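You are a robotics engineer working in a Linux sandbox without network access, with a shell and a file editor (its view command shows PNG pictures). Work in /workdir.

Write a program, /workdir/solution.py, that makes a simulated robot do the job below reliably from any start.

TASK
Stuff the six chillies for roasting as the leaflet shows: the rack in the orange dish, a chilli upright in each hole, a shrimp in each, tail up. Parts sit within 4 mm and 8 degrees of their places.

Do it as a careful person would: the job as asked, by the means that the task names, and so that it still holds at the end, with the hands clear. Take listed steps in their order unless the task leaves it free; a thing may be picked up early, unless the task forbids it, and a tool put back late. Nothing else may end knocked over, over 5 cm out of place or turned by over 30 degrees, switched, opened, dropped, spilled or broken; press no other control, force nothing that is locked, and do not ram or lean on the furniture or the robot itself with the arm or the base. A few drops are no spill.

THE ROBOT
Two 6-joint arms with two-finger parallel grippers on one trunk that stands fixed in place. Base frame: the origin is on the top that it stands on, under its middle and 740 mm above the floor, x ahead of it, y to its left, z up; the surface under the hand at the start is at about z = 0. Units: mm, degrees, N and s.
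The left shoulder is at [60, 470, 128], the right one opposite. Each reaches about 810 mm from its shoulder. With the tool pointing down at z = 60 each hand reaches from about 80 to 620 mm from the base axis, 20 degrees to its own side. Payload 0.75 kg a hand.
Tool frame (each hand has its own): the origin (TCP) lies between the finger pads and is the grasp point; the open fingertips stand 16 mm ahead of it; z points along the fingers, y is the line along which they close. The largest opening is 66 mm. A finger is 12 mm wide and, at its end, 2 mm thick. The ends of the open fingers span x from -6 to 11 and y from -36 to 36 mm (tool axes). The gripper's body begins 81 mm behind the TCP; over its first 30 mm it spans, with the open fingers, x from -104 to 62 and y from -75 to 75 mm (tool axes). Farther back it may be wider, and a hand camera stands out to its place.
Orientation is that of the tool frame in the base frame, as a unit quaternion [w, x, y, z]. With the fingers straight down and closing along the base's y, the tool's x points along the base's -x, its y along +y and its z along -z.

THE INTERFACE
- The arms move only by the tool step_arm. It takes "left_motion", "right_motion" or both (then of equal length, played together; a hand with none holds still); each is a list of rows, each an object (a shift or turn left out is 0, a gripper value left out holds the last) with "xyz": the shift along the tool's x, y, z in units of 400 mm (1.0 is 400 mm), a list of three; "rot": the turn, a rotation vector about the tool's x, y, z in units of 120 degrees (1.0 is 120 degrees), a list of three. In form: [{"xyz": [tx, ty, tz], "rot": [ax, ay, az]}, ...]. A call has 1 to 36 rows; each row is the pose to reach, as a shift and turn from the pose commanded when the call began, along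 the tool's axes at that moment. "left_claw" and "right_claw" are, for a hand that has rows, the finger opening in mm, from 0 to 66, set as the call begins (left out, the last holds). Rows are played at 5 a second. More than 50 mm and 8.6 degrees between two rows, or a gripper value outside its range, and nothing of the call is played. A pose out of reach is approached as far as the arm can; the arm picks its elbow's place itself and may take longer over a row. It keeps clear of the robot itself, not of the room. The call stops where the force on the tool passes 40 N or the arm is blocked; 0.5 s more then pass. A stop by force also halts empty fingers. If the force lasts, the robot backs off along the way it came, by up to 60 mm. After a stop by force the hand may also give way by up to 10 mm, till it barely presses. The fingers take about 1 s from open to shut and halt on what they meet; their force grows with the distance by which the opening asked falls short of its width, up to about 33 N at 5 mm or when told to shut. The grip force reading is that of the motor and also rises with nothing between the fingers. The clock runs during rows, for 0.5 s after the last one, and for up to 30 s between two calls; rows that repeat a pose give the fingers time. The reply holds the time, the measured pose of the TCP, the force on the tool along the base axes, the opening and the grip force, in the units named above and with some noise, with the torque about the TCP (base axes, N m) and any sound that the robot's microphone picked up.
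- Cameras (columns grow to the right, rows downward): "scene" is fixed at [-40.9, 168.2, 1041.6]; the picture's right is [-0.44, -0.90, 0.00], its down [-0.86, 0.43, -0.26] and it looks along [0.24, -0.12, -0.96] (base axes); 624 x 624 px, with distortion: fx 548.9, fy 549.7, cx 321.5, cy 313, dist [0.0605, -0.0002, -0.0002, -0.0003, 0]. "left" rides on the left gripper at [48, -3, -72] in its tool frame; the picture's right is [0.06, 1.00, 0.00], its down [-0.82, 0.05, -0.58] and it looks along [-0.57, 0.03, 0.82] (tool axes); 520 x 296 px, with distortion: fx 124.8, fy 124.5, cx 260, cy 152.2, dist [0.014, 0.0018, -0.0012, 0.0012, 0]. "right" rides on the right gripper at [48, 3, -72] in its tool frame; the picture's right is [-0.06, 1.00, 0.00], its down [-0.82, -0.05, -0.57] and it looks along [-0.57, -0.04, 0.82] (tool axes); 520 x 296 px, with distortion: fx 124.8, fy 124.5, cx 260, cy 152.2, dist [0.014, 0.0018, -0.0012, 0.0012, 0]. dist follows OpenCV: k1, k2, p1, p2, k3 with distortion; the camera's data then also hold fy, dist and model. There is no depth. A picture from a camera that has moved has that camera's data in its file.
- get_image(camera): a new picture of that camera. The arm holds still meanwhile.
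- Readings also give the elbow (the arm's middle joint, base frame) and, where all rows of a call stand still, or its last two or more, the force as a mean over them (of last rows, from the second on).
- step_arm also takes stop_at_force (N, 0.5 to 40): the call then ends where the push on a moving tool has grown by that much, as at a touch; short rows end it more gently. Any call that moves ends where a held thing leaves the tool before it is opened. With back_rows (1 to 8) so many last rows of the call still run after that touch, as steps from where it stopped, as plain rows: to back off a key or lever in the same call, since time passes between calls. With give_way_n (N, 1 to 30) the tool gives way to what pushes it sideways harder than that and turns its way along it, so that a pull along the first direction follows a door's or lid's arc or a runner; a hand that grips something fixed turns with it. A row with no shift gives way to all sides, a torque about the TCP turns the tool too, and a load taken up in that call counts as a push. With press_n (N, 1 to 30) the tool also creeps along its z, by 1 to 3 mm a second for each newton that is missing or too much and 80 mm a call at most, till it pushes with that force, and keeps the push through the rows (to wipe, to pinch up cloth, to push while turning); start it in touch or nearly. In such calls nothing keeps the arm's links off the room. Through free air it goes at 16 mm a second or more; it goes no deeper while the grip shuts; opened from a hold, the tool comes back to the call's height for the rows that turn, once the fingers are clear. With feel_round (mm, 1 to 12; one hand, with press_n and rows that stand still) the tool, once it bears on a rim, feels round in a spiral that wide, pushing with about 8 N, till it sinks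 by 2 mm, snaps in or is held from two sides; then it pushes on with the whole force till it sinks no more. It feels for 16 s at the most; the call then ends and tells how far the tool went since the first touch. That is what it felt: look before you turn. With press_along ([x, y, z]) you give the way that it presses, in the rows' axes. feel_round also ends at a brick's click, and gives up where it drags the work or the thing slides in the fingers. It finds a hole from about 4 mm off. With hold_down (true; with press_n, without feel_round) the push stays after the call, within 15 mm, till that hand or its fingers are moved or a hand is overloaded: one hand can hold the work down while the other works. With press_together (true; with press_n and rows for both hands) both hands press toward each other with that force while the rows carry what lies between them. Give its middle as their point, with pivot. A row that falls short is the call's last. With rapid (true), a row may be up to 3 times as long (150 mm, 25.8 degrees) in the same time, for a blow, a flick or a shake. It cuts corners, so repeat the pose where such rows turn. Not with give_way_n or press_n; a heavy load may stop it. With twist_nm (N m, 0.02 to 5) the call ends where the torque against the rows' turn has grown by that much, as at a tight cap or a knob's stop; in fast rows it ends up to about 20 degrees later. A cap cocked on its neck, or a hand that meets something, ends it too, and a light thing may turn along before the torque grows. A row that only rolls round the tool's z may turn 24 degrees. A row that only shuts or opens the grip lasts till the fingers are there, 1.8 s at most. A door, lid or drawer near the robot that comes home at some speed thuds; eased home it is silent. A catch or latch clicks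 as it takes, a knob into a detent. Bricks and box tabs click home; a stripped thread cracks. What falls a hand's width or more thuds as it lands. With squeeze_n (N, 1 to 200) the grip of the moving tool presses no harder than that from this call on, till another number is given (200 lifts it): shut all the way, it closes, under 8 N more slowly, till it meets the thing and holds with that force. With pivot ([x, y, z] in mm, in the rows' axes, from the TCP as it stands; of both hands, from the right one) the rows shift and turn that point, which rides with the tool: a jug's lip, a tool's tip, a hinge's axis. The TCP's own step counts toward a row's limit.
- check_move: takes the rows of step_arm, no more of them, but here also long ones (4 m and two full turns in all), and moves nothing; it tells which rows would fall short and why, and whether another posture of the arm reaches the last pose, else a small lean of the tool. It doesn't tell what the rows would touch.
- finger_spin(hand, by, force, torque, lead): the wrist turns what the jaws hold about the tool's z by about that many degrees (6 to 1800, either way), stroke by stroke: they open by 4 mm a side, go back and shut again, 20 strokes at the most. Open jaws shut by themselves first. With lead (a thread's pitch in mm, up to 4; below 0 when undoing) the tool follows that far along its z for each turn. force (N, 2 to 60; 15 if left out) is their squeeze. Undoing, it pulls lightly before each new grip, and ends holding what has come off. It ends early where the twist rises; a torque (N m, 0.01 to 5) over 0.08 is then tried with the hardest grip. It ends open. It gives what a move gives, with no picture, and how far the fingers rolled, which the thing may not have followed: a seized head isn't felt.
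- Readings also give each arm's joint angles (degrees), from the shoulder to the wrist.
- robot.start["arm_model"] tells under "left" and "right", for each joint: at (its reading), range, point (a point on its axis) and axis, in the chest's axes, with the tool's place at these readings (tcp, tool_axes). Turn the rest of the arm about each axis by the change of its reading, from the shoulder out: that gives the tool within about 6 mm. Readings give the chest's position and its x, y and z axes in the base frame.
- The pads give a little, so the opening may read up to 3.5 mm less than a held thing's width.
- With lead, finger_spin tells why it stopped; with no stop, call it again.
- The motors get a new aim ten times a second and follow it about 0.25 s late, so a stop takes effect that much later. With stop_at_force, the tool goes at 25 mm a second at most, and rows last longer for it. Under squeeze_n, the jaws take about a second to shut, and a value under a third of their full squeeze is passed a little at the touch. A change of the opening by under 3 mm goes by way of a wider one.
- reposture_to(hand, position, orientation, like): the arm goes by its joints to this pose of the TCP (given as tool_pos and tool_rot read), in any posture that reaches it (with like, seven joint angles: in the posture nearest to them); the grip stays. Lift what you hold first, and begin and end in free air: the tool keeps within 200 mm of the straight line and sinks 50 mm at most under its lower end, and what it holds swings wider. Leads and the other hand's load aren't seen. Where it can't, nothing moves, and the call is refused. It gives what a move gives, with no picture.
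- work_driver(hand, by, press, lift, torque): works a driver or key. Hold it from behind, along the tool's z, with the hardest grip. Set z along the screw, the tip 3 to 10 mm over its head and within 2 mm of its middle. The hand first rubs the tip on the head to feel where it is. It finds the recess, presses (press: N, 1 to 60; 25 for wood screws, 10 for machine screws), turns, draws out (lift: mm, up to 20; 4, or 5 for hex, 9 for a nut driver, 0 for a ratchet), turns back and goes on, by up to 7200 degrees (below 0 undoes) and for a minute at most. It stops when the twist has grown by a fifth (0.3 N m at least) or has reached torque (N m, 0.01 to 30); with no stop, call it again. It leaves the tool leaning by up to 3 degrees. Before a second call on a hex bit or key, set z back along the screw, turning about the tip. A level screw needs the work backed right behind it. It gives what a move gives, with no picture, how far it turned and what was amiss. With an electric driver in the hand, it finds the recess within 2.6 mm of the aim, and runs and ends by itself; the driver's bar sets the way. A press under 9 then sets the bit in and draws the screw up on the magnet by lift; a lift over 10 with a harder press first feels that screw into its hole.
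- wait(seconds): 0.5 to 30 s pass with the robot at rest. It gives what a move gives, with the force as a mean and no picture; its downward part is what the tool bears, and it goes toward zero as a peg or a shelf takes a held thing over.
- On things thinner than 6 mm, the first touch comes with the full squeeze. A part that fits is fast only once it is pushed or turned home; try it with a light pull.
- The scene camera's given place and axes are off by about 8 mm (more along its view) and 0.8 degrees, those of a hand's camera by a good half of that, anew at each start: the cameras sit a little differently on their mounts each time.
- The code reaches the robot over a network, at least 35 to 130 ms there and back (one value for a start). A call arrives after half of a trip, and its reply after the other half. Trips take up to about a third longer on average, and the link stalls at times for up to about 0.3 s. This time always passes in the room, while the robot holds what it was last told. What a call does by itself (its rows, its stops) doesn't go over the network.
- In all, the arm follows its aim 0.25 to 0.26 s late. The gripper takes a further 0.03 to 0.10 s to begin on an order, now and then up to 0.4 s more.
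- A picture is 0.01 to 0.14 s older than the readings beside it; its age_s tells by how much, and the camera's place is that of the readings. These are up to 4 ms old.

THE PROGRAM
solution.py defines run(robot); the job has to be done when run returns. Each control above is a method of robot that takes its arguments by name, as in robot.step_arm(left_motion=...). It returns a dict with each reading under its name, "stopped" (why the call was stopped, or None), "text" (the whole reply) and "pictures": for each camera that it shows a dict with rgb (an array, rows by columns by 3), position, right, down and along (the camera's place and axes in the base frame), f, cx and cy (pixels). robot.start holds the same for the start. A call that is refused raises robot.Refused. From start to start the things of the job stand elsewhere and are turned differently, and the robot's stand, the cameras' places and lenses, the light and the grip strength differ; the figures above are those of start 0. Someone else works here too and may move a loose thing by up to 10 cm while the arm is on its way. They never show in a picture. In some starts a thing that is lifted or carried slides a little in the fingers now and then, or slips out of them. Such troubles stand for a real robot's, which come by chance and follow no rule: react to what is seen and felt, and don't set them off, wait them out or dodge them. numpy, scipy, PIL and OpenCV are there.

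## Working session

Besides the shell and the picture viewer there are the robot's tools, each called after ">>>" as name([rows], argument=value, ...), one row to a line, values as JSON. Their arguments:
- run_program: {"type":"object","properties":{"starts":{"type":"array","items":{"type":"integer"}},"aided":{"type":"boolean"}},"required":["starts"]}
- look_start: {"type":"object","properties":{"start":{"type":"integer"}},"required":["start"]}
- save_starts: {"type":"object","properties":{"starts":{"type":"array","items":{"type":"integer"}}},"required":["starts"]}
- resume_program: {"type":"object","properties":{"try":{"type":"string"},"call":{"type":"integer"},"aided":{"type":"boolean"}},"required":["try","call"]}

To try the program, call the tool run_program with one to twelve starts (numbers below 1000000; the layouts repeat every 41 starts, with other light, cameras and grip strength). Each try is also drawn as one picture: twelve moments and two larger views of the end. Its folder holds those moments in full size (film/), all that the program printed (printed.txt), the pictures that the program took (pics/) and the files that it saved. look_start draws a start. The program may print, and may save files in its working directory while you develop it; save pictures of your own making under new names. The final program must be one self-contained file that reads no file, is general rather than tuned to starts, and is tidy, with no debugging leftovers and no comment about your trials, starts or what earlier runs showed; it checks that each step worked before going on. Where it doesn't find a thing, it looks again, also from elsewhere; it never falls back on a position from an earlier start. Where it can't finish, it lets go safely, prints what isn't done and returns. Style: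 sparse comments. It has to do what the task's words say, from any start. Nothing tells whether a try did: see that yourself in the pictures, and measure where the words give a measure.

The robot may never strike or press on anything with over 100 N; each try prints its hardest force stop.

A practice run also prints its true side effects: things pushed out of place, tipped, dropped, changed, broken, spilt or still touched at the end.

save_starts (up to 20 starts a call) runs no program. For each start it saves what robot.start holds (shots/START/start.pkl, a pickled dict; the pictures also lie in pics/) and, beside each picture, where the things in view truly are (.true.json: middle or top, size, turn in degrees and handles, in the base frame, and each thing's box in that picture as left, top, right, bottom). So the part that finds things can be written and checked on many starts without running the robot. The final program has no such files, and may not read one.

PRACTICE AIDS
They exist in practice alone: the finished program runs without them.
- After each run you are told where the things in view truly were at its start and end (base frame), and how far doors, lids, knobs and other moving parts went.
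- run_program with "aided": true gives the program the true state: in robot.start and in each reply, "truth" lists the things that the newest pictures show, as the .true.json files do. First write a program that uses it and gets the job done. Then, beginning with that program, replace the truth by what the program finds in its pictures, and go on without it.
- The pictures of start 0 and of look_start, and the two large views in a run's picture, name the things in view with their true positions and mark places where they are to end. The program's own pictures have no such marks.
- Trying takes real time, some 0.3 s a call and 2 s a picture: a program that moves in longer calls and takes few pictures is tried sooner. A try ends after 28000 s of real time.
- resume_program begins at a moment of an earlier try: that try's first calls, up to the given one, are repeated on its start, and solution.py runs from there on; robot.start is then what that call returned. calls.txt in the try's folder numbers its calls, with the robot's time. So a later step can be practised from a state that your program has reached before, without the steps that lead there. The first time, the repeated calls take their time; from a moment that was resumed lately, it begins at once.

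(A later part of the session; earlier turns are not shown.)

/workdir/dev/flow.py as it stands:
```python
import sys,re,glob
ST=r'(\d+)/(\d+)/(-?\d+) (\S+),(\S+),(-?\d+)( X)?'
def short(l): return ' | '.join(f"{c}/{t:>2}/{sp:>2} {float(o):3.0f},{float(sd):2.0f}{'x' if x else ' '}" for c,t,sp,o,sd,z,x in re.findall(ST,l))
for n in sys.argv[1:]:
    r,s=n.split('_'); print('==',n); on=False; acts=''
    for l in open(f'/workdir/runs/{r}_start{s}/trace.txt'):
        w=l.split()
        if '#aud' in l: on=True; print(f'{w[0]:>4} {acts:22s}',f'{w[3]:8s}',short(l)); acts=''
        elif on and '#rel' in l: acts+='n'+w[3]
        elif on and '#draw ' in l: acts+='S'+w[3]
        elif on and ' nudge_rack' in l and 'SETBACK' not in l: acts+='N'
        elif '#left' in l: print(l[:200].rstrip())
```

>>> run_program(starts=[71,72,73,74,75,76,77,78,79,80], aided=true)

```text
start 71: the program ran to its end; ended at 1718 s after 1000 calls; force stops 0; side effects: none; picture: runs/042_start71/film.png
truly, at the start (base frame, mm): roasting dish middle [210.0, 23.0, 13.0], turned -143.0 degrees; chilli rack middle [428.0, 7.0, 35.0], turned -87.0 degrees; hollow chilli middle [225.0, 393.0, 21.0], turned -155.0 degrees; whole shrimp middle [244.0, -239.0, 16.0], turned -161.0 degrees; hollow chilli middle [209.0, 278.0, 21.0], turned -169.0 degrees; whole shrimp middle [267.0, -353.0, 16.0], turned -175.0 degrees; hollow chilli middle [299.0, 383.0, 21.0], turned -172.0 degrees; whole shrimp middle [317.0, -224.0, 16.0], turned -178.0 degrees; hollow chilli middle [282.0, 268.0, 21.0], turned -158.0 degrees; whole shrimp middle [340.0, -338.0, 16.0], turned -164.0 degrees; hollow chilli middle [372.0, 372.0, 21.0], turned -156.0 degrees; whole shrimp middle [389.0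, -210.0, 16.0], turned -162.0 degrees; hollow chilli middle [356.0, 257.0, 21.0], turned -167.0 degrees; whole shrimp middle [413.0, -323.0, 16.0], turned -173.0 degrees; chilli board middle [290.0, 325.0, 4.0], turned -98.0 degrees; shrimp board middle [328.0, -281.0, 4.0], turned -79.0 degrees
truly, at the end (base frame, mm): roasting dish middle [210.0, 23.0, 13.0], turned -143.0 degrees; chilli rack middle [211.0, 23.0, 39.0], turned -143.0 degrees; hollow chilli middle [228.0, 0.0, 40.0], turned -179.0 degrees; whole shrimp middle [229.0, 91.0, 72.0], turned 128.0 degrees; hollow chilli middle [182.0, -34.0, 40.0], turned -143.0 degrees; whole shrimp middle [284.0, 19.0, 71.0], turned -53.0 degrees; hollow chilli middle [274.0, 33.0, 40.0], turned -143.0 degrees; whole shrimp middle [191.0, -47.0, 72.0], turned -52.0 degrees; hollow chilli middle [239.0, 80.0, 40.0], turned -35.0 degrees; whole shrimp middle [238.0, -13.0, 72.0], turned -53.0 degrees; hollow chilli middle [148.0, 11.0, 40.0], turned -143.0 degrees; whole shrimp middle [137.0, 23.0, 72.0], turned 127.0 degrees; hollow chilli middle [194.0, 46.0, 40.0], turned -107.0 degrees; whole shrimp middle [186.0, 61.0, 72.0], turned 126.0 degrees; shrimp board middle [329.0, -281.0, 4.0], turned -79.0 degrees; chilli board middle [290.0, 325.0, 4.0], turned -98.0 degrees
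^^^^^^^^^^^^^^^^^^^^^^^^^^^
  File "solution.py", line 275, in play
    self.take(self.robot.step_arm(**{self.side + "_motion": rows}, **options))
              ~~~~~~~~~~~~~~~~~~~^^^^^^^^^^^^^^^^^^^^^^^^^^^^^^^^^^^^^^^^^^^^
  File "solution.py", line 2457, in f
    if len(LOG)>LIMIT: raise RuntimeError('call limit')
                       ^^^^^^^^^^^^^^^^^^^^^^^^^^^^^^^^
RuntimeError: call limit

calls 1001 t 1717.5

start 72: the program ran to its end; ended at 1782 s after 994 calls; force stops 0; side effects: none; picture: runs/042_start72/film.png
truly, at the start (base frame, mm): roasting dish middle [182.0, -58.0, 13.0], turned 171.0 degrees; chilli rack middle [381.0, -39.0, 35.0], turned -91.0 degrees; hollow chilli middle [96.0, 280.0, 21.0], turned -141.0 degrees; whole shrimp middle [219.0, -263.0, 16.0], turned -175.0 degrees; hollow chilli middle [110.0, 164.0, 21.0], turned -155.0 degrees; whole shrimp middle [214.0, -379.0, 16.0], turned 171.0 degrees; hollow chilli middle [170.0, 288.0, 21.0], turned -158.0 degrees; whole shrimp middle [293.0, -266.0, 16.0], turned 168.0 degrees; hollow chilli middle [183.0, 173.0, 21.0], turned -144.0 degrees; whole shrimp middle [288.0, -382.0, 16.0], turned -178.0 degrees; hollow chilli middle [243.0, 297.0, 21.0], turned -142.0 degrees; whole shrimp middle [367.0, -269.0, 16.0], turned -176.0 degrees; hollow chilli middle [257.0, 181.0, 21.0], turned -153.0 degrees; whole shrimp middle [362.0, -385.0, 16.0], turned 173.0 degrees; chilli leaflet middle [558.0, -38.0, 133.0], turned -89.0 degrees; shrimp board middle [291.0, -324.0, 4.0], turned -93.0 degrees
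truly, at the end (base frame, mm): roasting dish middle [182.0, -58.0, 13.0], turned 171.0 degrees; chilli rack middle [183.0, -58.0, 39.0], turned -9.0 degrees; hollow chilli middle [132.0, -20.0, 40.0], turned -118.0 degrees; whole shrimp middle [246.0, -24.0, 72.0], turned 81.0 degrees; hollow chilli middle [235.0, -95.0, 40.0], turned 26.0 degrees; whole shrimp middle [233.0, -111.0, 72.0], turned -99.0 degrees; hollow chilli middle [244.0, -39.0, 40.0], turned -45.0 degrees; whole shrimp middle [119.0, -92.0, 72.0], turned -98.0 degrees; hollow chilli middle [178.0, -86.0, 40.0], turned 26.0 degrees; whole shrimp middle [189.0, -14.0, 72.0], turned 82.0 degrees; hollow chilli middle [122.0, -76.0, 40.0], turned 171.0 degrees; whole shrimp middle [176.0, -101.0, 72.0], turned -100.0 degrees; hollow chilli middle [187.0, -30.0, 40.0], turned -117.0 degrees; whole shrimp middle [137.0, -4.0, 72.0], turned 77.0 degrees; shrimp board middle [290.0, -324.0, 4.0], turned -92.0 degrees; chilli board middle [176.0, 231.0, 4.0], turned -83.0 degrees
Setback: a chilli isn't where it was.
All six chillies are stuffed.
calls 995 t 1781.8

start 73: the program ran to its end; ended at 1691 s after 991 calls; force stops 0; side effects: none; picture: runs/042_start73/film.png
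truly, at the start (base frame, mm): roasting dish middle [285.0, 15.0, 13.0], turned -82.0 degrees; chilli rack middle [451.0, 7.0, 35.0], turned -88.0 degrees; hollow chilli middle [196.0, 381.0, 21.0], turned -145.0 degrees; whole shrimp middle [159.0, -233.0, 16.0], turned -167.0 degrees; hollow chilli middle [201.0, 265.0, 21.0], turned -159.0 degrees; whole shrimp middle [168.0, -348.0, 16.0], turned 179.0 degrees; hollow chilli middle [269.0, 385.0, 21.0], turned -162.0 degrees; whole shrimp middle [232.0, -226.0, 16.0], turned 176.0 degrees; hollow chilli middle [275.0, 269.0, 21.0], turned -148.0 degrees; whole shrimp middle [242.0, -342.0, 16.0], turned -170.0 degrees; hollow chilli middle [343.0, 388.0, 21.0], turned -146.0 degrees; whole shrimp middle [306.0, -220.0, 16.0], turned -168.0 degrees; hollow chilli middle [349.0, 272.0, 21.0], turned -157.0 degrees; whole shrimp middle [316.0, -336.0, 16.0], turned -179.0 degrees; shrimp board middle [237.0, -284.0, 4.0], turned -85.0 degrees; chilli board middle [272.0, 327.0, 4.0], turned -87.0 degrees
truly, at the end (base frame, mm): roasting dish middle [285.0, 15.0, 13.0], turned -81.0 degrees; chilli rack middle [284.0, 16.0, 39.0], turned -81.0 degrees; hollow chilli middle [265.0, -45.0, 40.0], turned -9.0 degrees; whole shrimp middle [338.0, -35.0, 71.0], turned 9.0 degrees; hollow chilli middle [256.0, 12.0, 40.0], turned -10.0 degrees; whole shrimp middle [239.0, 12.0, 72.0], turned -172.0 degrees; hollow chilli middle [322.0, -36.0, 40.0], turned -45.0 degrees; whole shrimp middle [233.0, 66.0, 72.0], turned -171.0 degrees; hollow chilli middle [248.0, 68.0, 40.0], turned -10.0 degrees; whole shrimp middle [328.0, 24.0, 72.0], turned 9.0 degrees; hollow chilli middle [304.0, 76.0, 40.0], turned 171.0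 degrees; whole shrimp middle [249.0, -49.0, 72.0], turned -168.0 degrees; hollow chilli middle [312.0, 20.0, 40.0], turned -9.0 degrees; whole shrimp middle [320.0, 79.0, 72.0], turned 9.0 degrees; chilli board middle [272.0, 327.0, 4.0], turned -87.0 degrees; shrimp board middle [241.0, -284.0, 4.0], turned -85.0 degrees
Setback: the left arm has no clear way.
All six chillies are stuffed.
calls 992 t 1691.4

start 74: the program ran to its end; ended at 1789 s after 1000 calls; force stops 0; side effects: prawn is still touched; picture: runs/042_start74/film.png
truly, at the start (base frame, mm): roasting dish middle [199.0, 133.0, 13.0], turned -85.0 degrees; chilli rack middle [383.0, 103.0, 35.0], turned 89.0 degrees; hollow chilli middle [233.0, 482.0, 21.0], turned -154.0 degrees; whole shrimp middle [106.0, -148.0, 16.0], turned -174.0 degrees; hollow chilli middle [220.0, 366.0, 21.0], turned -168.0 degrees; whole shrimp middle [101.0, -264.0, 16.0], turned 172.0 degrees; hollow chilli middle [307.0, 473.0, 21.0], turned -171.0 degrees; whole shrimp middle [180.0, -151.0, 16.0], turned 169.0 degrees; hollow chilli middle [294.0, 358.0, 21.0], turned -157.0 degrees; whole shrimp middle [175.0, -267.0, 16.0], turned -177.0 degrees; hollow chilli middle [381.0, 465.0, 21.0], turned -155.0 degrees; whole shrimp middle [254.0, -154.0, 16.0], turned -175.0 degrees; hollow chilli middle [367.0, 349.0, 21.0], turned -166.0 degrees; whole shrimp middle [249.0, -270.0, 16.0], turned 174.0 degrees; chilli board middle [300.0, 416.0, 4.0], turned -97.0 degrees; shrimp board middle [177.0, -209.0, 4.0], turned -92.0 degrees
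truly, at the end (base frame, mm): roasting dish middle [199.0, 133.0, 13.0], turned -85.0 degrees; chilli rack middle [199.0, 133.0, 39.0], turned 94.0 degrees; hollow chilli middle [171.0, 130.0, 40.0], turned -14.0 degrees; whole shrimp middle [151.0, 185.0, 72.0], turned -174.0 degrees; hollow chilli middle [166.0, 187.0, 40.0], turned -14.0 degrees; whole shrimp middle [159.0, 72.0, 72.0], turned -176.0 degrees; hollow chilli middle [228.0, 134.0, 40.0], turned -14.0 degrees; whole shrimp middle [155.0, 127.0, 72.0], turned -173.0 degrees; hollow chilli middle [232.0, 78.0, 40.0], turned -31.0 degrees; whole shrimp middle [246.0, 133.0, 71.0], turned 4.0 degrees; hollow chilli middle [223.0, 192.0, 40.0], turned 166.0 degrees; whole shrimp middle [239.0, 79.0, 96.0], turned 4.0 degrees; hollow chilli middle [175.0, 74.0, 40.0], turned -14.0 degrees; whole shrimp middle [239.0, 192.0, 72.0], turned 6.0 degrees; shrimp board middle [175.0, -208.0, 4.0], turned -93.0 degrees; chilli leaflet middle [576.0, 124.0, 133.0], turned -90.0 degrees
Setback: the fingers missed the shrimp.
^^^^^^^^^^^^^^^^^^^^^^^^^^^
  File "solution.py", line 275, in play
    self.take(self.robot.step_arm(**{self.side + "_motion": rows}, **options))
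              ~~~~~~~~~~~~~~~~~~~^^^^^^^^^^^^^^^^^^^^^^^^^^^^^^^^^^^^^^^^^^^^
  File "solution.py", line 2457, in f
    if len(LOG)>LIMIT: raise RuntimeError('call limit')
                       ^^^^^^^^^^^^^^^^^^^^^^^^^^^^^^^^
RuntimeError: call limit

calls 1001 t 1788.7

start 75: the program ran to its end; ended at 1495 s after 867 calls; force stops 0; side effects: none; picture: runs/042_start75/film.png
truly, at the start (base frame, mm): roasting dish middle [237.0, 116.0, 13.0], turned -86.0 degrees; chilli rack middle [408.0, 120.0, 35.0], turned 79.0 degrees; hollow chilli middle [278.0, 469.0, 21.0], turned -152.0 degrees; whole shrimp middle [151.0, -170.0, 16.0], turned -149.0 degrees; hollow chilli middle [269.0, 354.0, 21.0], turned -166.0 degrees; whole shrimp middle [196.0, -277.0, 16.0], turned -163.0 degrees; hollow chilli middle [352.0, 463.0, 21.0], turned -169.0 degrees; whole shrimp middle [220.0, -141.0, 16.0], turned -166.0 degrees; hollow chilli middle [343.0, 348.0, 21.0], turned -155.0 degrees; whole shrimp middle [264.0, -248.0, 16.0], turned -152.0 degrees; hollow chilli middle [426.0, 457.0, 21.0], turned -153.0 degrees; whole shrimp middle [288.0, -113.0, 16.0], turned -150.0 degrees; hollow chilli middle [416.0, 342.0, 21.0], turned -164.0 degrees; whole shrimp middle [333.0, -220.0, 16.0], turned -161.0 degrees; chilli board middle [347.0, 405.0, 4.0], turned -95.0 degrees; shrimp board middle [242.0, -195.0, 4.0], turned -67.0 degrees
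truly, at the end (base frame, mm): roasting dish middle [237.0, 116.0, 13.0], turned -86.0 degrees; chilli rack middle [237.0, 117.0, 39.0], turned 94.0 degrees; hollow chilli middle [265.0, 118.0, 40.0], turned -14.0 degrees; whole shrimp middle [281.0, 120.0, 72.0], turned 3.0 degrees; hollow chilli middle [269.0, 62.0, 40.0], turned -17.0 degrees; whole shrimp middle [277.0, 176.0, 72.0], turned 5.0 degrees; hollow chilli middle [212.0, 57.0, 40.0], turned -18.0 degrees; whole shrimp middle [189.0, 171.0, 72.0], turned -177.0 degrees; hollow chilli middle [261.0, 175.0, 40.0], turned 166.0 degrees; whole shrimp middle [285.0, 62.0, 72.0], turned 3.0 degrees; hollow chilli middle [208.0, 115.0, 40.0], turned -14.0 degrees; whole shrimp middle [194.0, 55.0, 72.0], turned -174.0 degrees; hollow chilli middle [205.0, 171.0, 40.0], turned 57.0 degrees; whole shrimp middle [191.0, 114.0, 72.0], turned -176.0 degrees; chilli board middle [347.0, 406.0, 4.0], turned -95.0 degrees; shrimp board middle [242.0, -195.0, 4.0], turned -67.0 degrees
All six chillies are stuffed.
calls 868 t 1494.8

start 76: the program ran to its end; ended at 1599 s after 938 calls; force stops 0; side effects: none; picture: runs/042_start76/film.png
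truly, at the start (base frame, mm): roasting dish middle [275.0, 8.0, 13.0], turned -90.0 degrees; chilli rack middle [439.0, 33.0, 35.0], turned -85.0 degrees; hollow chilli middle [206.0, 384.0, 21.0], turned -157.0 degrees; whole shrimp middle [233.0, -258.0, 16.0], turned -154.0 degrees; hollow chilli middle [187.0, 269.0, 21.0], turned -171.0 degrees; whole shrimp middle [268.0, -369.0, 16.0], turned -168.0 degrees; hollow chilli middle [279.0, 372.0, 21.0], turned -174.0 degrees; whole shrimp middle [303.0, -236.0, 16.0], turned -171.0 degrees; hollow chilli middle [260.0, 257.0, 21.0], turned -160.0 degrees; whole shrimp middle [338.0, -347.0, 16.0], turned -157.0 degrees; hollow chilli middle [352.0, 359.0, 21.0], turned -158.0 degrees; whole shrimp middle [374.0, -214.0, 16.0], turned -155.0 degrees; hollow chilli middle [333.0, 245.0, 21.0], turned -169.0 degrees; whole shrimp middle [409.0, -324.0, 16.0], turned -166.0 degrees; shrimp board middle [321.0, -291.0, 4.0], turned -72.0 degrees; chilli board middle [269.0, 314.0, 4.0], turned -100.0 degrees
truly, at the end (base frame, mm): roasting dish middle [275.0, 8.0, 13.0], turned -90.0 degrees; chilli rack middle [274.0, 9.0, 39.0], turned -90.0 degrees; hollow chilli middle [304.0, 8.0, 40.0], turned -18.0 degrees; whole shrimp middle [321.0, 9.0, 71.0], turned 0.0 degrees; hollow chilli middle [303.0, -49.0, 40.0], turned -19.0 degrees; whole shrimp middle [319.0, 66.0, 72.0], turned 0.0 degrees; hollow chilli middle [303.0, 65.0, 40.0], turned 162.0 degrees; whole shrimp middle [230.0, 64.0, 71.0], turned -179.0 degrees; hollow chilli middle [245.0, 65.0, 40.0], turned -18.0 degrees; whole shrimp middle [319.0, -51.0, 72.0], turned -1.0 degrees; hollow chilli middle [246.0, -48.0, 40.0], turned -19.0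 degrees; whole shrimp middle [228.0, -47.0, 72.0], turned -180.0 degrees; hollow chilli middle [246.0, 8.0, 40.0], turned -19.0 degrees; whole shrimp middle [231.0, 8.0, 72.0], turned 180.0 degrees; chilli board middle [269.0, 314.0, 4.0], turned -100.0 degrees; shrimp board middle [320.0, -291.0, 4.0], turned -72.0 degrees
All six chillies are stuffed.
calls 939 t 1599.0

start 77: the program ran to its end; ended at 1675 s after 1000 calls; force stops 0; side effects: prawn is still touched; picture: runs/042_start77/film.png
truly, at the start (base frame, mm): roasting dish middle [271.0, 129.0, 13.0], turned -97.0 degrees; chilli rack middle [443.0, 119.0, 35.0], turned -83.0 degrees; hollow chilli middle [198.0, 489.0, 21.0], turned -153.0 degrees; whole shrimp middle [117.0, -134.0, 16.0], turned -164.0 degrees; hollow chilli middle [186.0, 373.0, 21.0], turned -167.0 degrees; whole shrimp middle [133.0, -249.0, 16.0], turned -178.0 degrees; hollow chilli middle [271.0, 481.0, 21.0], turned -170.0 degrees; whole shrimp middle [190.0, -124.0, 16.0], turned 179.0 degrees; hollow chilli middle [260.0, 366.0, 21.0], turned -156.0 degrees; whole shrimp middle [207.0, -239.0, 16.0], turned -167.0 degrees; hollow chilli middle [345.0, 474.0, 21.0], turned -154.0 degrees; whole shrimp middle [264.0, -114.0, 16.0], turned -165.0 degrees; hollow chilli middle [334.0, 359.0, 21.0], turned -165.0 degrees; whole shrimp middle [280.0, -228.0, 16.0], turned -176.0 degrees; chilli board middle [266.0, 424.0, 4.0], turned -96.0 degrees; shrimp board middle [199.0, -181.0, 4.0], turned -82.0 degrees
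truly, at the end (base frame, mm): roasting dish middle [271.0, 129.0, 13.0], turned -97.0 degrees; chilli rack middle [272.0, 130.0, 39.0], turned -98.0 degrees; hollow chilli middle [252.0, 191.0, 40.0], turned 46.0 degrees; whole shrimp middle [228.0, 138.0, 72.0], turned 172.0 degrees; hollow chilli middle [294.0, 70.0, 40.0], turned -26.0 degrees; whole shrimp middle [237.0, 194.0, 72.0], turned 172.0 degrees; hollow chilli middle [302.0, 126.0, 40.0], turned -25.0 degrees; whole shrimp middle [219.0, 79.0, 72.0], turned 172.0 degrees; hollow chilli middle [244.0, 134.0, 40.0], turned -26.0 degrees; whole shrimp middle [324.0, 126.0, 68.0], turned -7.0 degrees; hollow chilli middle [309.0, 183.0, 40.0], turned 154.0 degrees; whole shrimp middle [313.0, 65.0, 70.0], turned -14.0 degrees; hollow chilli middle [236.0, 78.0, 40.0], turned -26.0 degrees; whole shrimp middle [321.0, 183.0, 98.0], turned -7.0 degrees; chilli board middle [266.0, 424.0, 4.0], turned -96.0 degrees; chilli leaflet middle [625.0, 120.0, 133.0], turned -90.0 degrees
^^^^^^^^^^^^^^^^^^^^^^^^^^^
  File "solution.py", line 275, in play
    self.take(self.robot.step_arm(**{self.side + "_motion": rows}, **options))
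              ~~~~~~~~~~~~~~~~~~~^^^^^^^^^^^^^^^^^^^^^^^^^^^^^^^^^^^^^^^^^^^^
  File "solution.py", line 2457, in f
    if len(LOG)>LIMIT: raise RuntimeError('call limit')
                       ^^^^^^^^^^^^^^^^^^^^^^^^^^^^^^^^
RuntimeError: call limit

calls 1001 t 1675.0

start 78: the program ran to its end; ended at 1336 s after 746 calls; force stops 0; side effects: none; picture: runs/042_start78/film.png
truly, at the start (base frame, mm): roasting dish middle [289.0, 135.0, 13.0], turned -91.0 degrees; chilli rack middle [450.0, 110.0, 35.0], turned -88.0 degrees; hollow chilli middle [201.0, 467.0, 21.0], turned -148.0 degrees; whole shrimp middle [145.0, -165.0, 16.0], turned -153.0 degrees; hollow chilli middle [200.0, 351.0, 21.0], turned -162.0 degrees; whole shrimp middle [183.0, -274.0, 16.0], turned -167.0 degrees; hollow chilli middle [275.0, 466.0, 21.0], turned -165.0 degrees; whole shrimp middle [215.0, -140.0, 16.0], turned -170.0 degrees; hollow chilli middle [274.0, 350.0, 21.0], turned -151.0 degrees; whole shrimp middle [253.0, -250.0, 16.0], turned -156.0 degrees; hollow chilli middle [349.0, 466.0, 21.0], turned -149.0 degrees; whole shrimp middle [284.0, -116.0, 16.0], turned -154.0 degrees; hollow chilli middle [348.0, 350.0, 21.0], turned -160.0 degrees; whole shrimp middle [323.0, -225.0, 16.0], turned -165.0 degrees; chilli board middle [275.0, 408.0, 4.0], turned -90.0 degrees; shrimp board middle [234.0, -195.0, 4.0], turned -71.0 degrees
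truly, at the end (base frame, mm): roasting dish middle [289.0, 135.0, 13.0], turned -91.0 degrees; chilli rack middle [289.0, 136.0, 39.0], turned -91.0 degrees; hollow chilli middle [262.0, 194.0, 40.0], turned 54.0 degrees; whole shrimp middle [332.0, 78.0, 72.0], turned -1.0 degrees; hollow chilli middle [317.0, 78.0, 40.0], turned -52.0 degrees; whole shrimp middle [335.0, 193.0, 72.0], turned 0.0 degrees; hollow chilli middle [317.0, 136.0, 40.0], turned -19.0 degrees; whole shrimp middle [246.0, 137.0, 72.0], turned -178.0 degrees; hollow chilli middle [261.0, 137.0, 40.0], turned -18.0 degrees; whole shrimp middle [333.0, 137.0, 72.0], turned -1.0 degrees; hollow chilli middle [318.0, 193.0, 40.0], turned 161.0 degrees; whole shrimp middle [245.0, 81.0, 72.0], turned 178.0 degrees; hollow chilli middle [260.0, 80.0, 40.0], turned -19.0 degrees; whole shrimp middle [246.0, 193.0, 72.0], turned 178.0 degrees; chilli board middle [275.0, 408.0, 4.0], turned -90.0 degrees; shrimp board middle [235.0, -194.0, 4.0], turned -71.0 degrees
All six chillies are stuffed.
calls 747 t 1336.1

start 79: the program ran to its end; ended at 1882 s after 1000 calls; force stops 0; side effects: prawn is still touched; picture: runs/042_start79/film.png
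truly, at the start (base frame, mm): roasting dish middle [202.0, 121.0, 13.0], turned -118.0 degrees; chilli rack middle [393.0, 110.0, 35.0], turned -91.0 degrees; hollow chilli middle [233.0, 482.0, 21.0], turned -149.0 degrees; whole shrimp middle [134.0, -180.0, 16.0], turned -154.0 degrees; hollow chilli middle [231.0, 366.0, 21.0], turned -163.0 degrees; whole shrimp middle [170.0, -291.0, 16.0], turned -168.0 degrees; hollow chilli middle [307.0, 481.0, 21.0], turned -166.0 degrees; whole shrimp middle [205.0, -157.0, 16.0], turned -171.0 degrees; hollow chilli middle [305.0, 365.0, 21.0], turned -152.0 degrees; whole shrimp middle [241.0, -268.0, 16.0], turned -157.0 degrees; hollow chilli middle [381.0, 479.0, 21.0], turned -150.0 degrees; whole shrimp middle [275.0, -135.0, 16.0], turned -155.0 degrees; hollow chilli middle [379.0, 363.0, 21.0], turned -161.0 degrees; whole shrimp middle [311.0, -245.0, 16.0], turned -166.0 degrees; chilli board middle [306.0, 423.0, 4.0], turned -91.0 degrees; shrimp board middle [223.0, -213.0, 4.0], turned -72.0 degrees
truly, at the end (base frame, mm): roasting dish middle [202.0, 121.0, 13.0], turned -118.0 degrees; chilli rack middle [202.0, 121.0, 39.0], turned -118.0 degrees; hollow chilli middle [201.0, 57.0, 40.0], turned -154.0 degrees; whole shrimp middle [197.0, 187.0, 96.0], turned 155.0 degrees; hollow chilli middle [176.0, 135.0, 40.0], turned -37.0 degrees; whole shrimp middle [215.0, 50.0, 72.0], turned -27.0 degrees; hollow chilli middle [254.0, 157.0, 40.0], turned -120.0 degrees; whole shrimp middle [157.0, 145.0, 69.0], turned 151.0 degrees; hollow chilli middle [227.0, 108.0, 40.0], turned -118.0 degrees; whole shrimp middle [242.0, 101.0, 72.0], turned -28.0 degrees; hollow chilli middle [204.0, 185.0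, 40.0], turned -46.0 degrees; whole shrimp middle [135.0, 89.0, 72.0], turned 153.0 degrees; hollow chilli middle [151.0, 83.0, 40.0], turned -46.0 degrees; whole shrimp middle [269.0, 147.0, 71.0], turned -29.0 degrees; chilli board middle [306.0, 423.0, 4.0], turned -91.0 degrees; shrimp board middle [226.0, -212.0, 4.0], turned -72.0 degrees
Setback: the right arm doesn't reach.
Setback: the rack isn't seen to sit in the middle of the dish.
r=f(self,*a,**k)
           ~^^^^^^^^^^^^^
  File "solution.py", line 1478, in look
    view = View(arm, self.robot.get_image(camera=arm.side)["pictures"][arm.side])
                     ~~~~~~~~~~~~~~~~~~~~^^^^^^^^^^^^^^^^^
  File "solution.py", line 2457, in f
    if len(LOG)>LIMIT: raise RuntimeError('call limit')
                       ^^^^^^^^^^^^^^^^^^^^^^^^^^^^^^^^
RuntimeError: call limit

calls 1001 t 1881.7

start 80: the program ran to its end; ended at 1290 s after 713 calls; force stops 0; side effects: none; picture: runs/042_start80/film.png
truly, at the start (base frame, mm): roasting dish middle [234.0, 30.0, 13.0], turned -81.0 degrees; chilli rack middle [432.0, 55.0, 35.0], turned -83.0 degrees; hollow chilli middle [288.0, 417.0, 21.0], turned -170.0 degrees; whole shrimp middle [249.0, -264.0, 16.0], turned -149.0 degrees; hollow chilli middle [243.0, 311.0, 21.0], turned 176.0 degrees; whole shrimp middle [295.0, -371.0, 16.0], turned -163.0 degrees; hollow chilli middle [357.0, 389.0, 21.0], turned 173.0 degrees; whole shrimp middle [317.0, -235.0, 16.0], turned -166.0 degrees; hollow chilli middle [312.0, 282.0, 21.0], turned -173.0 degrees; whole shrimp middle [363.0, -341.0, 16.0], turned -152.0 degrees; hollow chilli middle [425.0, 360.0, 21.0], turned -171.0 degrees; whole shrimp middle [385.0, -206.0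, 16.0], turned -150.0 degrees; hollow chilli middle [380.0, 253.0, 21.0], turned 178.0 degrees; whole shrimp middle [431.0, -312.0, 16.0], turned -161.0 degrees; shrimp board middle [340.0, -288.0, 4.0], turned -67.0 degrees; chilli board middle [334.0, 335.0, 4.0], turned -113.0 degrees
truly, at the end (base frame, mm): roasting dish middle [234.0, 30.0, 13.0], turned -81.0 degrees; chilli rack middle [234.0, 30.0, 39.0], turned -81.0 degrees; hollow chilli middle [254.0, 90.0, 40.0], turned 171.0 degrees; whole shrimp middle [283.0, 37.0, 70.0], turned 8.0 degrees; hollow chilli middle [263.0, 35.0, 40.0], turned -23.0 degrees; whole shrimp middle [270.0, 91.0, 72.0], turned 9.0 degrees; hollow chilli middle [197.0, 81.0, 40.0], turned -12.0 degrees; whole shrimp middle [181.0, 79.0, 72.0], turned -171.0 degrees; hollow chilli middle [273.0, -21.0, 40.0], turned -45.0 degrees; whole shrimp middle [290.0, -19.0, 71.0], turned 8.0 degrees; hollow chilli middle [216.0, -31.0, 40.0], turned -45.0 degrees; whole shrimp middle [199.0, -33.0, 72.0], turned -171.0 degrees; hollow chilli middle [206.0, 26.0, 40.0], turned -44.0 degrees; whole shrimp middle [190.0, 24.0, 72.0], turned -171.0 degrees; chilli board middle [334.0, 335.0, 4.0], turned -113.0 degrees; shrimp board middle [340.0, -288.0, 4.0], turned -67.0 degrees
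All six chillies are stuffed.
calls 714 t 1290.3
```

```bash
cd /workdir; export OMP_NUM_THREADS=1; python dev/flow.py 042_71 042_72 042_73 042_74 042_75 042_76 042_77 042_78 042_79 042_80; grep -h '#wait' runs/042*/trace.txt | sed 's/  */ /g'
```

```text
== 042_71
 461                        R1,0,0   3/17/ 3   0,-8x | 4/19/ 3  -4,-8x | 3/14/ 8   2,-10x | 1/ 2/ 0   4,-0  | 1/10/-1   5,-0x | 1/11/11   1,10x
 601 n0n2n1n3n5n4           R1,0,0   2/ 2/ 1  -1, 0  | 0/ 8/ 0   5, 1x | 5/ 5/ 1  -4, 1x | 2/ 2/ 0   2,-1  | 5/ 5/-6  -1,-4x | 4/ 4/ 6   0, 6x
 731 n0n2n1n3n5n4           R1,0,0   1/ 5/-1   6,-1x | 6/ 6/ 0  -4,-2x | 2/ 2/ 0   1,-2  | 1/ 1/ 0   4,-0  | 3/ 4/ 2   3, 1  | 4/ 4/ 1  -0, 2 
 815 n0n2n1n3               R1,0,0   6/ 6/ 0  -4,-0x | 6/ 6/ 1  -4, 1x | 3/ 6/ 0   3, 1  | 6/ 6/ 1  -3, 2x | 0/ 8/ 3   6, 2x | 2/ 5/-1   4, 3x
 928 n0n2n1n5n4             R1,0,0   5/ 4/ 0  -2,-0  | 6/ 6/ 0  -2, 0  | 4/ 4/ 0  -2,-3  | 6/ 6/ 1  -4, 2x | 6/ 6/-1  -2,-2  | 1/ 3/-1   6, 1x
 998 n2n3n5                 R1,0,0   3/ 3/ 0   0, 1  | 6/ 6/ 0  -2, 0  | 6/ 6/ 1  -3, 1  | 6/ 6/ 1  -4, 2x | 5/ 5/-1  -2,-3  | 6/ 6/ 0  -2, 2 
== 042_72
 430                        R1,0,0   0/11/-7   4,-2x | 0/13/-1   2,-5x | 4/14/ 1   1,-7x | 1/ 6/-2   5,-3x | 5/ 5/ 2  -2, 4x | 5/10/ 1  -3, 2x
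 557 n0n2n1n3n5n4           R1,0,0   5/ 5/ 1  -2,-1  | 6/ 6/ 3  -4,-1x | 6/ 6/-1  -5, 0x | 6/ 6/ 1  -4, 0x | 6/ 5/-4  -0, 0  | 0/12/ 0   5,-1x
 642 n2n1n3n5               R1,0,0   4/ 4/ 1  -0,-1  | 6/ 6/-2  -2, 2  | 6/ 6/-2  -4,-0x | 6/ 6/-1  -4,-3x | 4/10/-5   1, 2x | 6/ 6/ 1  -2, 1 
 723 n2n1n3n4               R1,0,0   0/ 7/ 1   7,-1x | 6/ 6/ 0  -2, 0  | 7/ 6/ 0  -3, 1x | 6/ 6/ 0  -3,-1x | 5/ 5/ 0  -2,-3x | 3/ 3/ 1   1, 2 
 782 n0n2n5                 R1,0,0   4/ 4/-4   1, 4x | 6/ 6/ 0  -2, 0  | 6/ 6/ 0  -3, 1x | 6/ 6/ 0  -3,-1x | 2/ 2/ 0   1,-2  | 7/ 6/-3  -3,-2x
 828 n0n4                   R1,0,0   1/ 3/-1   6, 2x | 6/ 6/-1  -2, 0  | 6/ 6/ 0  -3, 1x | 6/ 6/ 0  -3,-1x | 3/ 3/ 0  -0,-1  | 6/ 6/-3  -3,-2x
 874 n0n1                   R1,0,0   6/ 6/-4  -1, 3  | 6/ 6/ 0  -3, 0  | 7/ 6/ 0  -3, 1x | 6/ 6/ 0  -3,-1x | 2/ 2/ 0   0, 0  | 6/ 6/-3  -3,-3x
 938 n2n1n4                 R1,0,0   6/ 5/-4  -1, 3  | 6/ 6/ 1  -3,-1  | 6/ 6/ 0  -4,-0x | 6/ 6/ 0  -3,-1x | 4/ 3/ 0   2,-0  | 6/ 6/-3  -3,-3x
 967 n5                     R1,0,0   5/ 5/-4  -1, 3  | 6/ 6/ 1  -3,-1  | 6/ 6/ 0  -4,-0x | 6/ 6/ 1  -3,-1x | 3/ 4/ 0   3,-0  | 6/ 6/ 0  -2, 1 
 992 n4                     R1,0,0   5/ 5/-4  -1, 3  | 6/ 6/ 1  -3,-1  | 6/ 6/ 0  -4,-0x | 6/ 6/ 1  -3,-1x | 6/ 6/-1  -3,-0  | 6/ 6/ 0  -2, 1 
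 992  1752s #left []
== 042_73
 510                        R-1,1,0  0/ 4/-1   5, 2x | 1/13/ 5   2,-6x | 3/11/ 5   4,-5x | 4/ 4/ 1  -2, 2  | 3/ 2/ 1   2, 2  | 6/ 6/ 0  -3, 2x
 653 n0n2n1n3n5n4           R-1,1,1  1/ 3/-1   6,-2x | 2/ 6/ 2   5, 3x | 1/ 7/-2   5,-0x | 0/ 9/ 0   5, 0x | 0/ 7/-1   5,-2x | 6/ 6/ 2  -3, 1x
 756 n0n1n3n5n4             R-1,1,0  3/ 4/ 0   3,-4x | 6/ 6/-1  -2,-0  | 0/ 8/-1   5, 1x | 7/ 6/ 0  -4,-0x | 6/ 6/ 0  -3,-2  | 6/ 6/ 3  -3, 2x
 846 n0n2n1n5               R-1,1,0  3/ 3/ 1   1,-3  | 6/ 6/-1  -2,-0  | 4/ 5/ 0   3,-2  | 7/ 6/ 0  -4,-0x | 6/ 6/ 0  -3,-2  | 6/ 6/ 3  -2, 3 
 917 n0n2n5                 R-1,1,0  1/ 8/-1   6, 2x | 6/ 6/-1  -2,-0  | 5/ 5/-1  -3, 2  | 6/ 6/ 0  -4,-0x | 6/ 6/ 0  -3,-3x | 6/ 6/ 3  -2, 2 
 964 n0n1                   R-1,1,0  6/ 6/-1  -3, 0  | 6/ 6/ 0  -2,-1  | 5/ 5/ 0  -2, 2  | 6/ 6/ 0  -4,-0x | 6/ 6/ 0  -2,-3x | 6/ 6/ 3  -2, 2 
 989 n0                     R-1,1,0  6/ 6/ 0  -2, 0  | 6/ 6/ 0  -2,-1  | 4/ 4/ 0  -2, 2  | 6/ 6/ 0  -4,-0x | 5/ 5/-1  -2,-3x | 6/ 6/ 3  -2, 2 
 989  1660s #left []
== 042_74
 549                        R0,-1,-1 5/15/12   5,-9x | 2/15/ 5   2,-8x | 2/11/ 2   5,-6x | 2/ 2/ 3   3,-2  | 4/ 3/ 2  -1, 2  | 6/ 6/ 2  -3, 0 
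 642 n0n2n1n3               R0,-1,-1 5/ 5/ 0  -2, 1  | 5/ 4/ 1  -1, 2  | 4/ 4/ 1   0,-1  | 6/ 6/ 2  -3, 1  | 0/ 7/ 2   6, 1x | 6/ 6/ 3  -3, 0 
 701 n1n5                   R0,0,-1  3/ 3/ 0  -0, 2  | 0/ 3/ 0   5,-0x | 2/ 2/ 1   1, 0  | 6/ 6/ 2  -3, 2  | 5/11/ 6   4,-2x | 6/ 6/ 0  -3, 1 
 783 n0n1n3n4               R0,0,-1  1/ 1/ 1   3,-3x | 6/ 6/-1  -3, 2x | 0/ 4/ 1   4, 1x | 6/ 6/ 0  -3,-0  | 6/ 6/-1  -3, 3x | 6/ 6/ 0  -3, 1 
 869 n0n2n1n4               R0,0,-1  0/ 7/ 1   5,-0x | 5/ 5/ 0  -1,-2  | 2/ 3/-1   3, 2  | 6/ 6/ 0  -3,-0  | 6/ 6/-5  -2,-2  | 6/ 6/ 0  -3, 1 
 938 n0n2n4                 R0,0,-1  6/ 6/ 2  -3, 1  | 2/ 2/ 0   2,-3  | 3/ 3/ 0   1, 2  | 6/ 6/ 0  -3,-0  | 6/ 6/ 3  -3, 3x | 6/ 6/ 0  -3, 1 
 989 n1n3                   R0,0,-1  6/ 6/ 2  -3, 1  | 4/ 4/ 0  -0, 3  | 2/ 2/ 0   2, 2  | 6/ 6/ 2  -3, 2  | 6/ 6/ 3  -3, 3x | 6/ 6/ 0  -3, 1 
== 042_75
 523                        R0,1,0   4/ 4/ 0  -0, 2  | 1/13/ 1   2,-6x | 2/ 2/ 1   1, 0  | 2/ 3/ 3   3, 3x | 6/ 6/ 1  -3,-1  | 4/ 4/ 0  -1,-2 
 594 n2n1n3                 R0,1,0   2/ 2/-1   1, 2  | 6/ 6/ 1  -4, 0x | 1/ 4/-3   4, 1x | 3/ 0/ 1   2, 0  | 5/ 5/ 1  -3,-1  | 3/ 2/ 1   1,-3 
 683 n0n2n1n5               R0,1,0   6/ 6/ 1  -3,-1  | 5/ 5/ 0  -2, 4x | 3/ 8/-1   3,-2x | 0/ 5/ 2   5, 0x | 4/ 4/ 1  -1,-1  | 3/ 5/ 0   3, 3x
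 764 n0n2n1n3               R0,1,0   6/ 6/ 1  -3, 1  | 0/ 3/ 0   5,-0x | 4/ 4/-1  -1, 5x | 6/ 6/-1  -3, 1  | 0/ 7/ 0   6,-1x | 1/ 8/ 0   5, 2x
 840 n2n1n5n4               R0,1,0   6/ 6/ 1  -3, 1  | 6/ 6/-1  -4, 1x | 6/ 6/-1  -3, 1  | 6/ 6/-1  -3,-0  | 6/ 6/ 0  -1,-0  | 5/ 5/ 2  -1, 1 
 865 n1                     R0,1,0   6/ 6/ 1  -3, 1  | 6/ 6/-1  -3, 0  | 6/ 6/-1  -3, 1  | 6/ 6/-1  -3,-0  | 6/ 6/ 0  -1,-0  | 5/ 5/ 2   0, 2 
 865  1468s #left []
== 042_76
 451                        R-1,0,0  1/10/ 8   2,-8x | 3/18/ 6  -1,-8x | 1/13/ 4   2,-7x | 3/ 3/ 0   1, 3  | 4/ 4/ 0  -2, 2  | 5/ 5/ 0  -2,-2 
 557 n0n2n1n3n5             R-1,0,0  6/ 6/ 1  -4,-2x | 6/ 6/ 0  -3, 2x | 2/ 2/ 0   0, 3  | 0/ 7/ 1   5,-0x | 0/ 7/ 1   5, 1x | 5/ 5/ 2  -2,-0 
 658 n0n2n1n3n4             R-1,0,0  5/ 5/ 0   0, 0  | 6/ 6/ 0  -3, 0  | 3/ 3/-1  -1, 0  | 6/ 6/ 0  -3, 2x | 6/ 5/ 0  -3,-2x | 2/ 2/ 2   1,-0 
 702 n1n5                   R-1,0,0  3/ 2/ 0   2,-1  | 6/ 6/-1  -4, 1x | 1/ 1/-1   1, 1  | 6/ 6/ 0  -3, 2x | 6/ 6/ 0  -3,-1  | 5/ 5/ 1  -1, 1 
 767 n0n2n1                 R-1,1,0  3/ 4/ 0   3,-3x | 6/ 6/-1  -3,-1  | 5/13/-3   2,-4x | 5/ 5/ 0  -1,-0  | 5/ 5/ 0  -2,-2  | 1/ 4/ 2   5,-0x
 849 n0n2n1n5               R-1,1,0  6/ 6/ 1  -3,-2x | 6/ 6/ 0  -3, 0  | 3/ 3/ 0   0, 0  | 4/ 4/ 0   0,-0  | 4/ 4/ 0  -1,-3  | 6/ 6/ 0  -1,-1 
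 909 n0n2n3                 R-1,1,0  6/ 6/ 0  -2, 0  | 4/ 4/ 0  -1, 0  | 6/ 6/-1  -2, 3x | 5/ 5/ 1  -3, 2  | 3/ 3/ 1   0,-2  | 6/ 6/ 0  -2,-1 
 936 n4                     R-1,1,0  6/ 6/ 0  -2, 0  | 3/ 3/ 0   0, 0  | 6/ 5/-1  -2, 3x | 4/ 4/ 1  -3, 2  | 6/ 6/ 0  -4, 1x | 6/ 6/ 0  -1,-1 
 936  1572s #left []
== 042_77
 544                        R0,0,-1  2/10/14   4,-8x | 0/14/ 1   2,-6x | 2/ 4/ 2   4,-5x | 4/ 4/ 1  -0, 3  | 3/ 6/ 3   5, 5x | 5/ 5/-1  -1,-1 
 638 n0n2n1n4               R1,0,-1  4/ 8/-6   1, 8x | 5/ 5/-1   1,-2  | 0/ 2/ 0   4, 2x | 2/ 2/ 0   1, 2  | 6/ 6/ 2  -2, 2  | 3/ 3/-1   1,-3 
 726 n0n2n3n5               R0,1,-1  5/ 5/ 1  -0,-4x | 0/10/-1   5,-1x | 3/ 3/ 0  -1, 3  | 2/ 5/ 3   3, 1  | 2/ 2/ 2   1, 3  | 2/ 4/ 3   4, 4x
 839 n0n1n3n5n4             R0,1,-1  1/ 9/ 1   6,-2x | 6/ 6/-1  -3,-0  | 0/ 8/ 0   6, 2x | 6/ 6/ 0  -3,-0  | 2/ 4/ 0   3, 4x | 4/ 4/ 1   0, 2 
 903 n0n2n4                 R1,1,-1  5/ 5/-1  -0,-4x | 4/ 4/ 0   0,-3  | 6/ 6/-1  -3, 2x | 6/ 6/-1  -2,-1  | 0/ 5/ 0   6, 0x | 0/ 4/ 0   6, 1x
 990 n0n2n5n4               R1,1,-1  4/ 4/ 3  -0,-6x | 1/ 8/ 0   5,-3x | 1/ 1/-6   3, 2  | 6/ 6/ 0  -3,-2x | 6/ 6/ 0  -2,-2  | 6/ 6/ 0  -2, 1 
== 042_78
 475                        R0,1,0   2/13/ 2   4,-6x | 4/19/ 0  -3,-7x | 1/ 9/ 0   4,-4x | 2/12/ 0   4, 4x | 6/ 6/ 3  -3,-0  | 6/ 6/-1  -3,-1 
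 567 n0n2n1n3               R0,1,0   1/ 3/-1   5, 0x | 1/ 4/ 9   4,-5x | 2/ 5/-1   4,-2x | 6/ 6/ 3  -4,-0x | 6/ 6/ 3  -3,-0  | 6/ 6/-1  -3,-1 
 649 n0n2n1n3               R0,1,0   6/ 6/ 1  -2,-1  | 6/ 6/-3  -2, 4x | 4/ 4/-1  -1,-3  | 6/ 6/-1  -3, 1  | 6/ 6/ 3  -3,-0  | 7/ 6/-1  -4,-1x
 674 n1                     R0,1,0   6/ 6/ 1  -2,-1  | 6/ 6/ 1  -4,-2x | 4/ 4/-1  -0,-3  | 6/ 6/-1  -3, 1  | 6/ 6/ 3  -3,-0  | 7/ 6/-1  -4,-1x
 718 n2n1                   R0,1,0   6/ 6/ 1  -2,-1  | 6/ 6/ 0  -3,-1  | 6/ 6/ 0  -2, 0  | 6/ 6/-1  -3, 1  | 6/ 6/ 3  -3,-0  | 7/ 6/-1  -4,-1x
 744 n1                     R0,1,0   6/ 6/ 1  -2,-1  | 6/ 6/ 0  -3,-2x | 6/ 6/ 0  -3, 0  | 6/ 6/-1  -3, 1  | 6/ 6/ 3  -4,-0x | 7/ 6/-1  -4,-1x
 744  1310s #left []
== 042_79
 581                        R1,0,0   1/13/ 7   3,-6x | 0/ 9/11   2,-7x | 1/ 5/ 0   6,-0x | 1/12/-1   5,-0x | 3/ 7/ 1   4, 6x | 5/ 5/ 7  -0, 6x
 716 n0n2n1n3n5n4           R0,0,0   0/ 3/-2   4, 2x | 3/ 3/ 0   2, 2  | 6/ 6/-1  -2,-0  | 5/ 5/ 1  -3, 1  | 4/ 4/ 0  -1,-1  | 5/ 5/-1  -3,-1 
 805 n0n2n1n5               R0,0,0   1/ 2/ 0   4, 3x | 4/ 4/ 1   1, 1  | 6/ 6/ 1  -1,-1  | 3/ 3/ 0  -0, 4  | 0/ 3/ 0   4,-1x | 6/ 6/ 3  -3, 4x
 896 n0n3n5n4               R0,0,0   2/ 4/ 0   5, 2x | 0/ 3/ 1   5, 0x | 6/ 6/ 1  -2,-0  | 5/ 5/ 2  -1, 5x | 4/ 4/ 0  -2, 0  | 6/ 6/-4  -3,-2 
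 989 n0n1n3n5               R0,0,0   5/ 5/-1  -1, 2  | 6/ 6/ 0  -2,-1  | 6/ 6/ 1  -2,-0  | 4/ 4/ 3  -1, 5x | 0/ 4/-1   4,-0x | 6/ 6/ 1  -3, 3x
== 042_80
 468                        R0,0,0   1/ 9/ 3   4,-6x | 3/16/ 9  -1,-10x | 6/20/-1  -8,-0x | 4/ 4/ 3  -1, 4x | 6/ 6/ 2  -3, 0  | 4/ 4/ 0  -0, 0 
 554 n0n2n1n3               R0,0,0   6/ 6/ 0  -3, 1  | 3/ 3/ 1   1, 2  | 5/ 5/-1  -1, 2  | 3/ 4/-1   3,-0  | 6/ 6/ 2  -3, 0  | 1/ 0/ 1   3, 1 
 597 n3n5                   R0,0,0   6/ 6/ 0  -2, 1  | 2/ 2/ 2   3, 2  | 4/ 4/-1   1, 3  | 6/ 6/ 0  -2, 0  | 6/ 6/ 2  -3, 0  | 6/ 6/ 0  -2, 1 
 628 n1                     R0,0,0   6/ 6/ 0  -2, 1  | 4/ 1/-6   1, 2  | 3/ 3/-1   2, 2  | 5/ 5/ 0  -2, 0  | 6/ 6/ 2  -3, 0  | 6/ 6/ 0  -3,-0 
 653 n2                     R0,0,0   6/ 6/ 0  -2, 2  | 2/ 2/-6   3, 2  | 5/ 5/-1  -0, 0  | 5/ 5/ 0  -2, 0  | 6/ 6/ 2  -3, 0  | 6/ 6/ 0  -4,-0x
 682 n4                     R0,0,0   6/ 6/ 0  -2, 2  | 2/ 3/-6   3, 2  | 4/ 4/-1   1, 0  | 5/ 5/ 0  -2, 0  | 6/ 6/ 0  -3,-1  | 6/ 6/ 0  -3,-0 
 711 n1                     R0,0,0   5/ 5/ 0  -2, 2  | 4/ 1/-1   2, 1  | 4/ 3/-1   1, 0  | 5/ 5/ 0  -2, 0  | 6/ 6/ 0  -3,-1  | 6/ 6/ 0  -3,-0 
 711  1261s #left []
 992 1752s #wait R1,0,0 5/5/-4 -0.9,3,2 | 6/6/1 -2.6,-1,2 | 6/6/0 -3.6,-0,2 X | 6/6/1 -3.4,-1,2 X | 6/6/-1 -3.4,-0,2 | 6/6/0 -2.5,1,2 
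 989 1660s #wait R-1,1,0 6/6/0 -1.6,0,2 | 6/6/0 -2.3,-1,2 | 4/4/0 -1.6,2,1 | 6/6/0 -4.4,-0,2 X | 5/5/-1 -1.9,-3,2 X | 6/6/3 -2.3,2,2 
 865 1468s #wait R0,1,0 6/6/1 -3.0,1,2 | 6/6/-1 -2.9,0,2 | 6/6/-1 -3.0,1,2 | 6/6/-1 -2.9,-0,2 | 6/6/0 -0.9,-0,2 | 5/5/2 0.2,2,2 
 936 1572s #wait R-1,1,0 6/6/0 -2.0,0,2 | 3/3/0 0.0,0,1 | 6/5/-1 -2.0,3,2 X | 4/4/1 -3.0,2,1 | 6/6/0 -4.0,1,2 X | 6/6/0 -1.0,-1,2 
 744 1310s #wait R0,1,0 6/6/1 -2.0,-1,2 | 6/6/0 -3.0,-2,2 X | 6/6/0 -3.0,0,2 | 6/6/-1 -3.0,1,2 | 6/6/3 -4.0,-0,2 X | 7/6/-1 -4.0,-1,2 X 
 711 1261s #wait R0,0,0 5/5/0 -1.9,2,2 | 4/1/-1 2.5,1,0 | 4/3/-1 0.6,0,1 | 5/5/0 -2.3,0,2 | 6/6/0 -2.6,-1,2 | 6/6/0 -2.6,-0,2 
```

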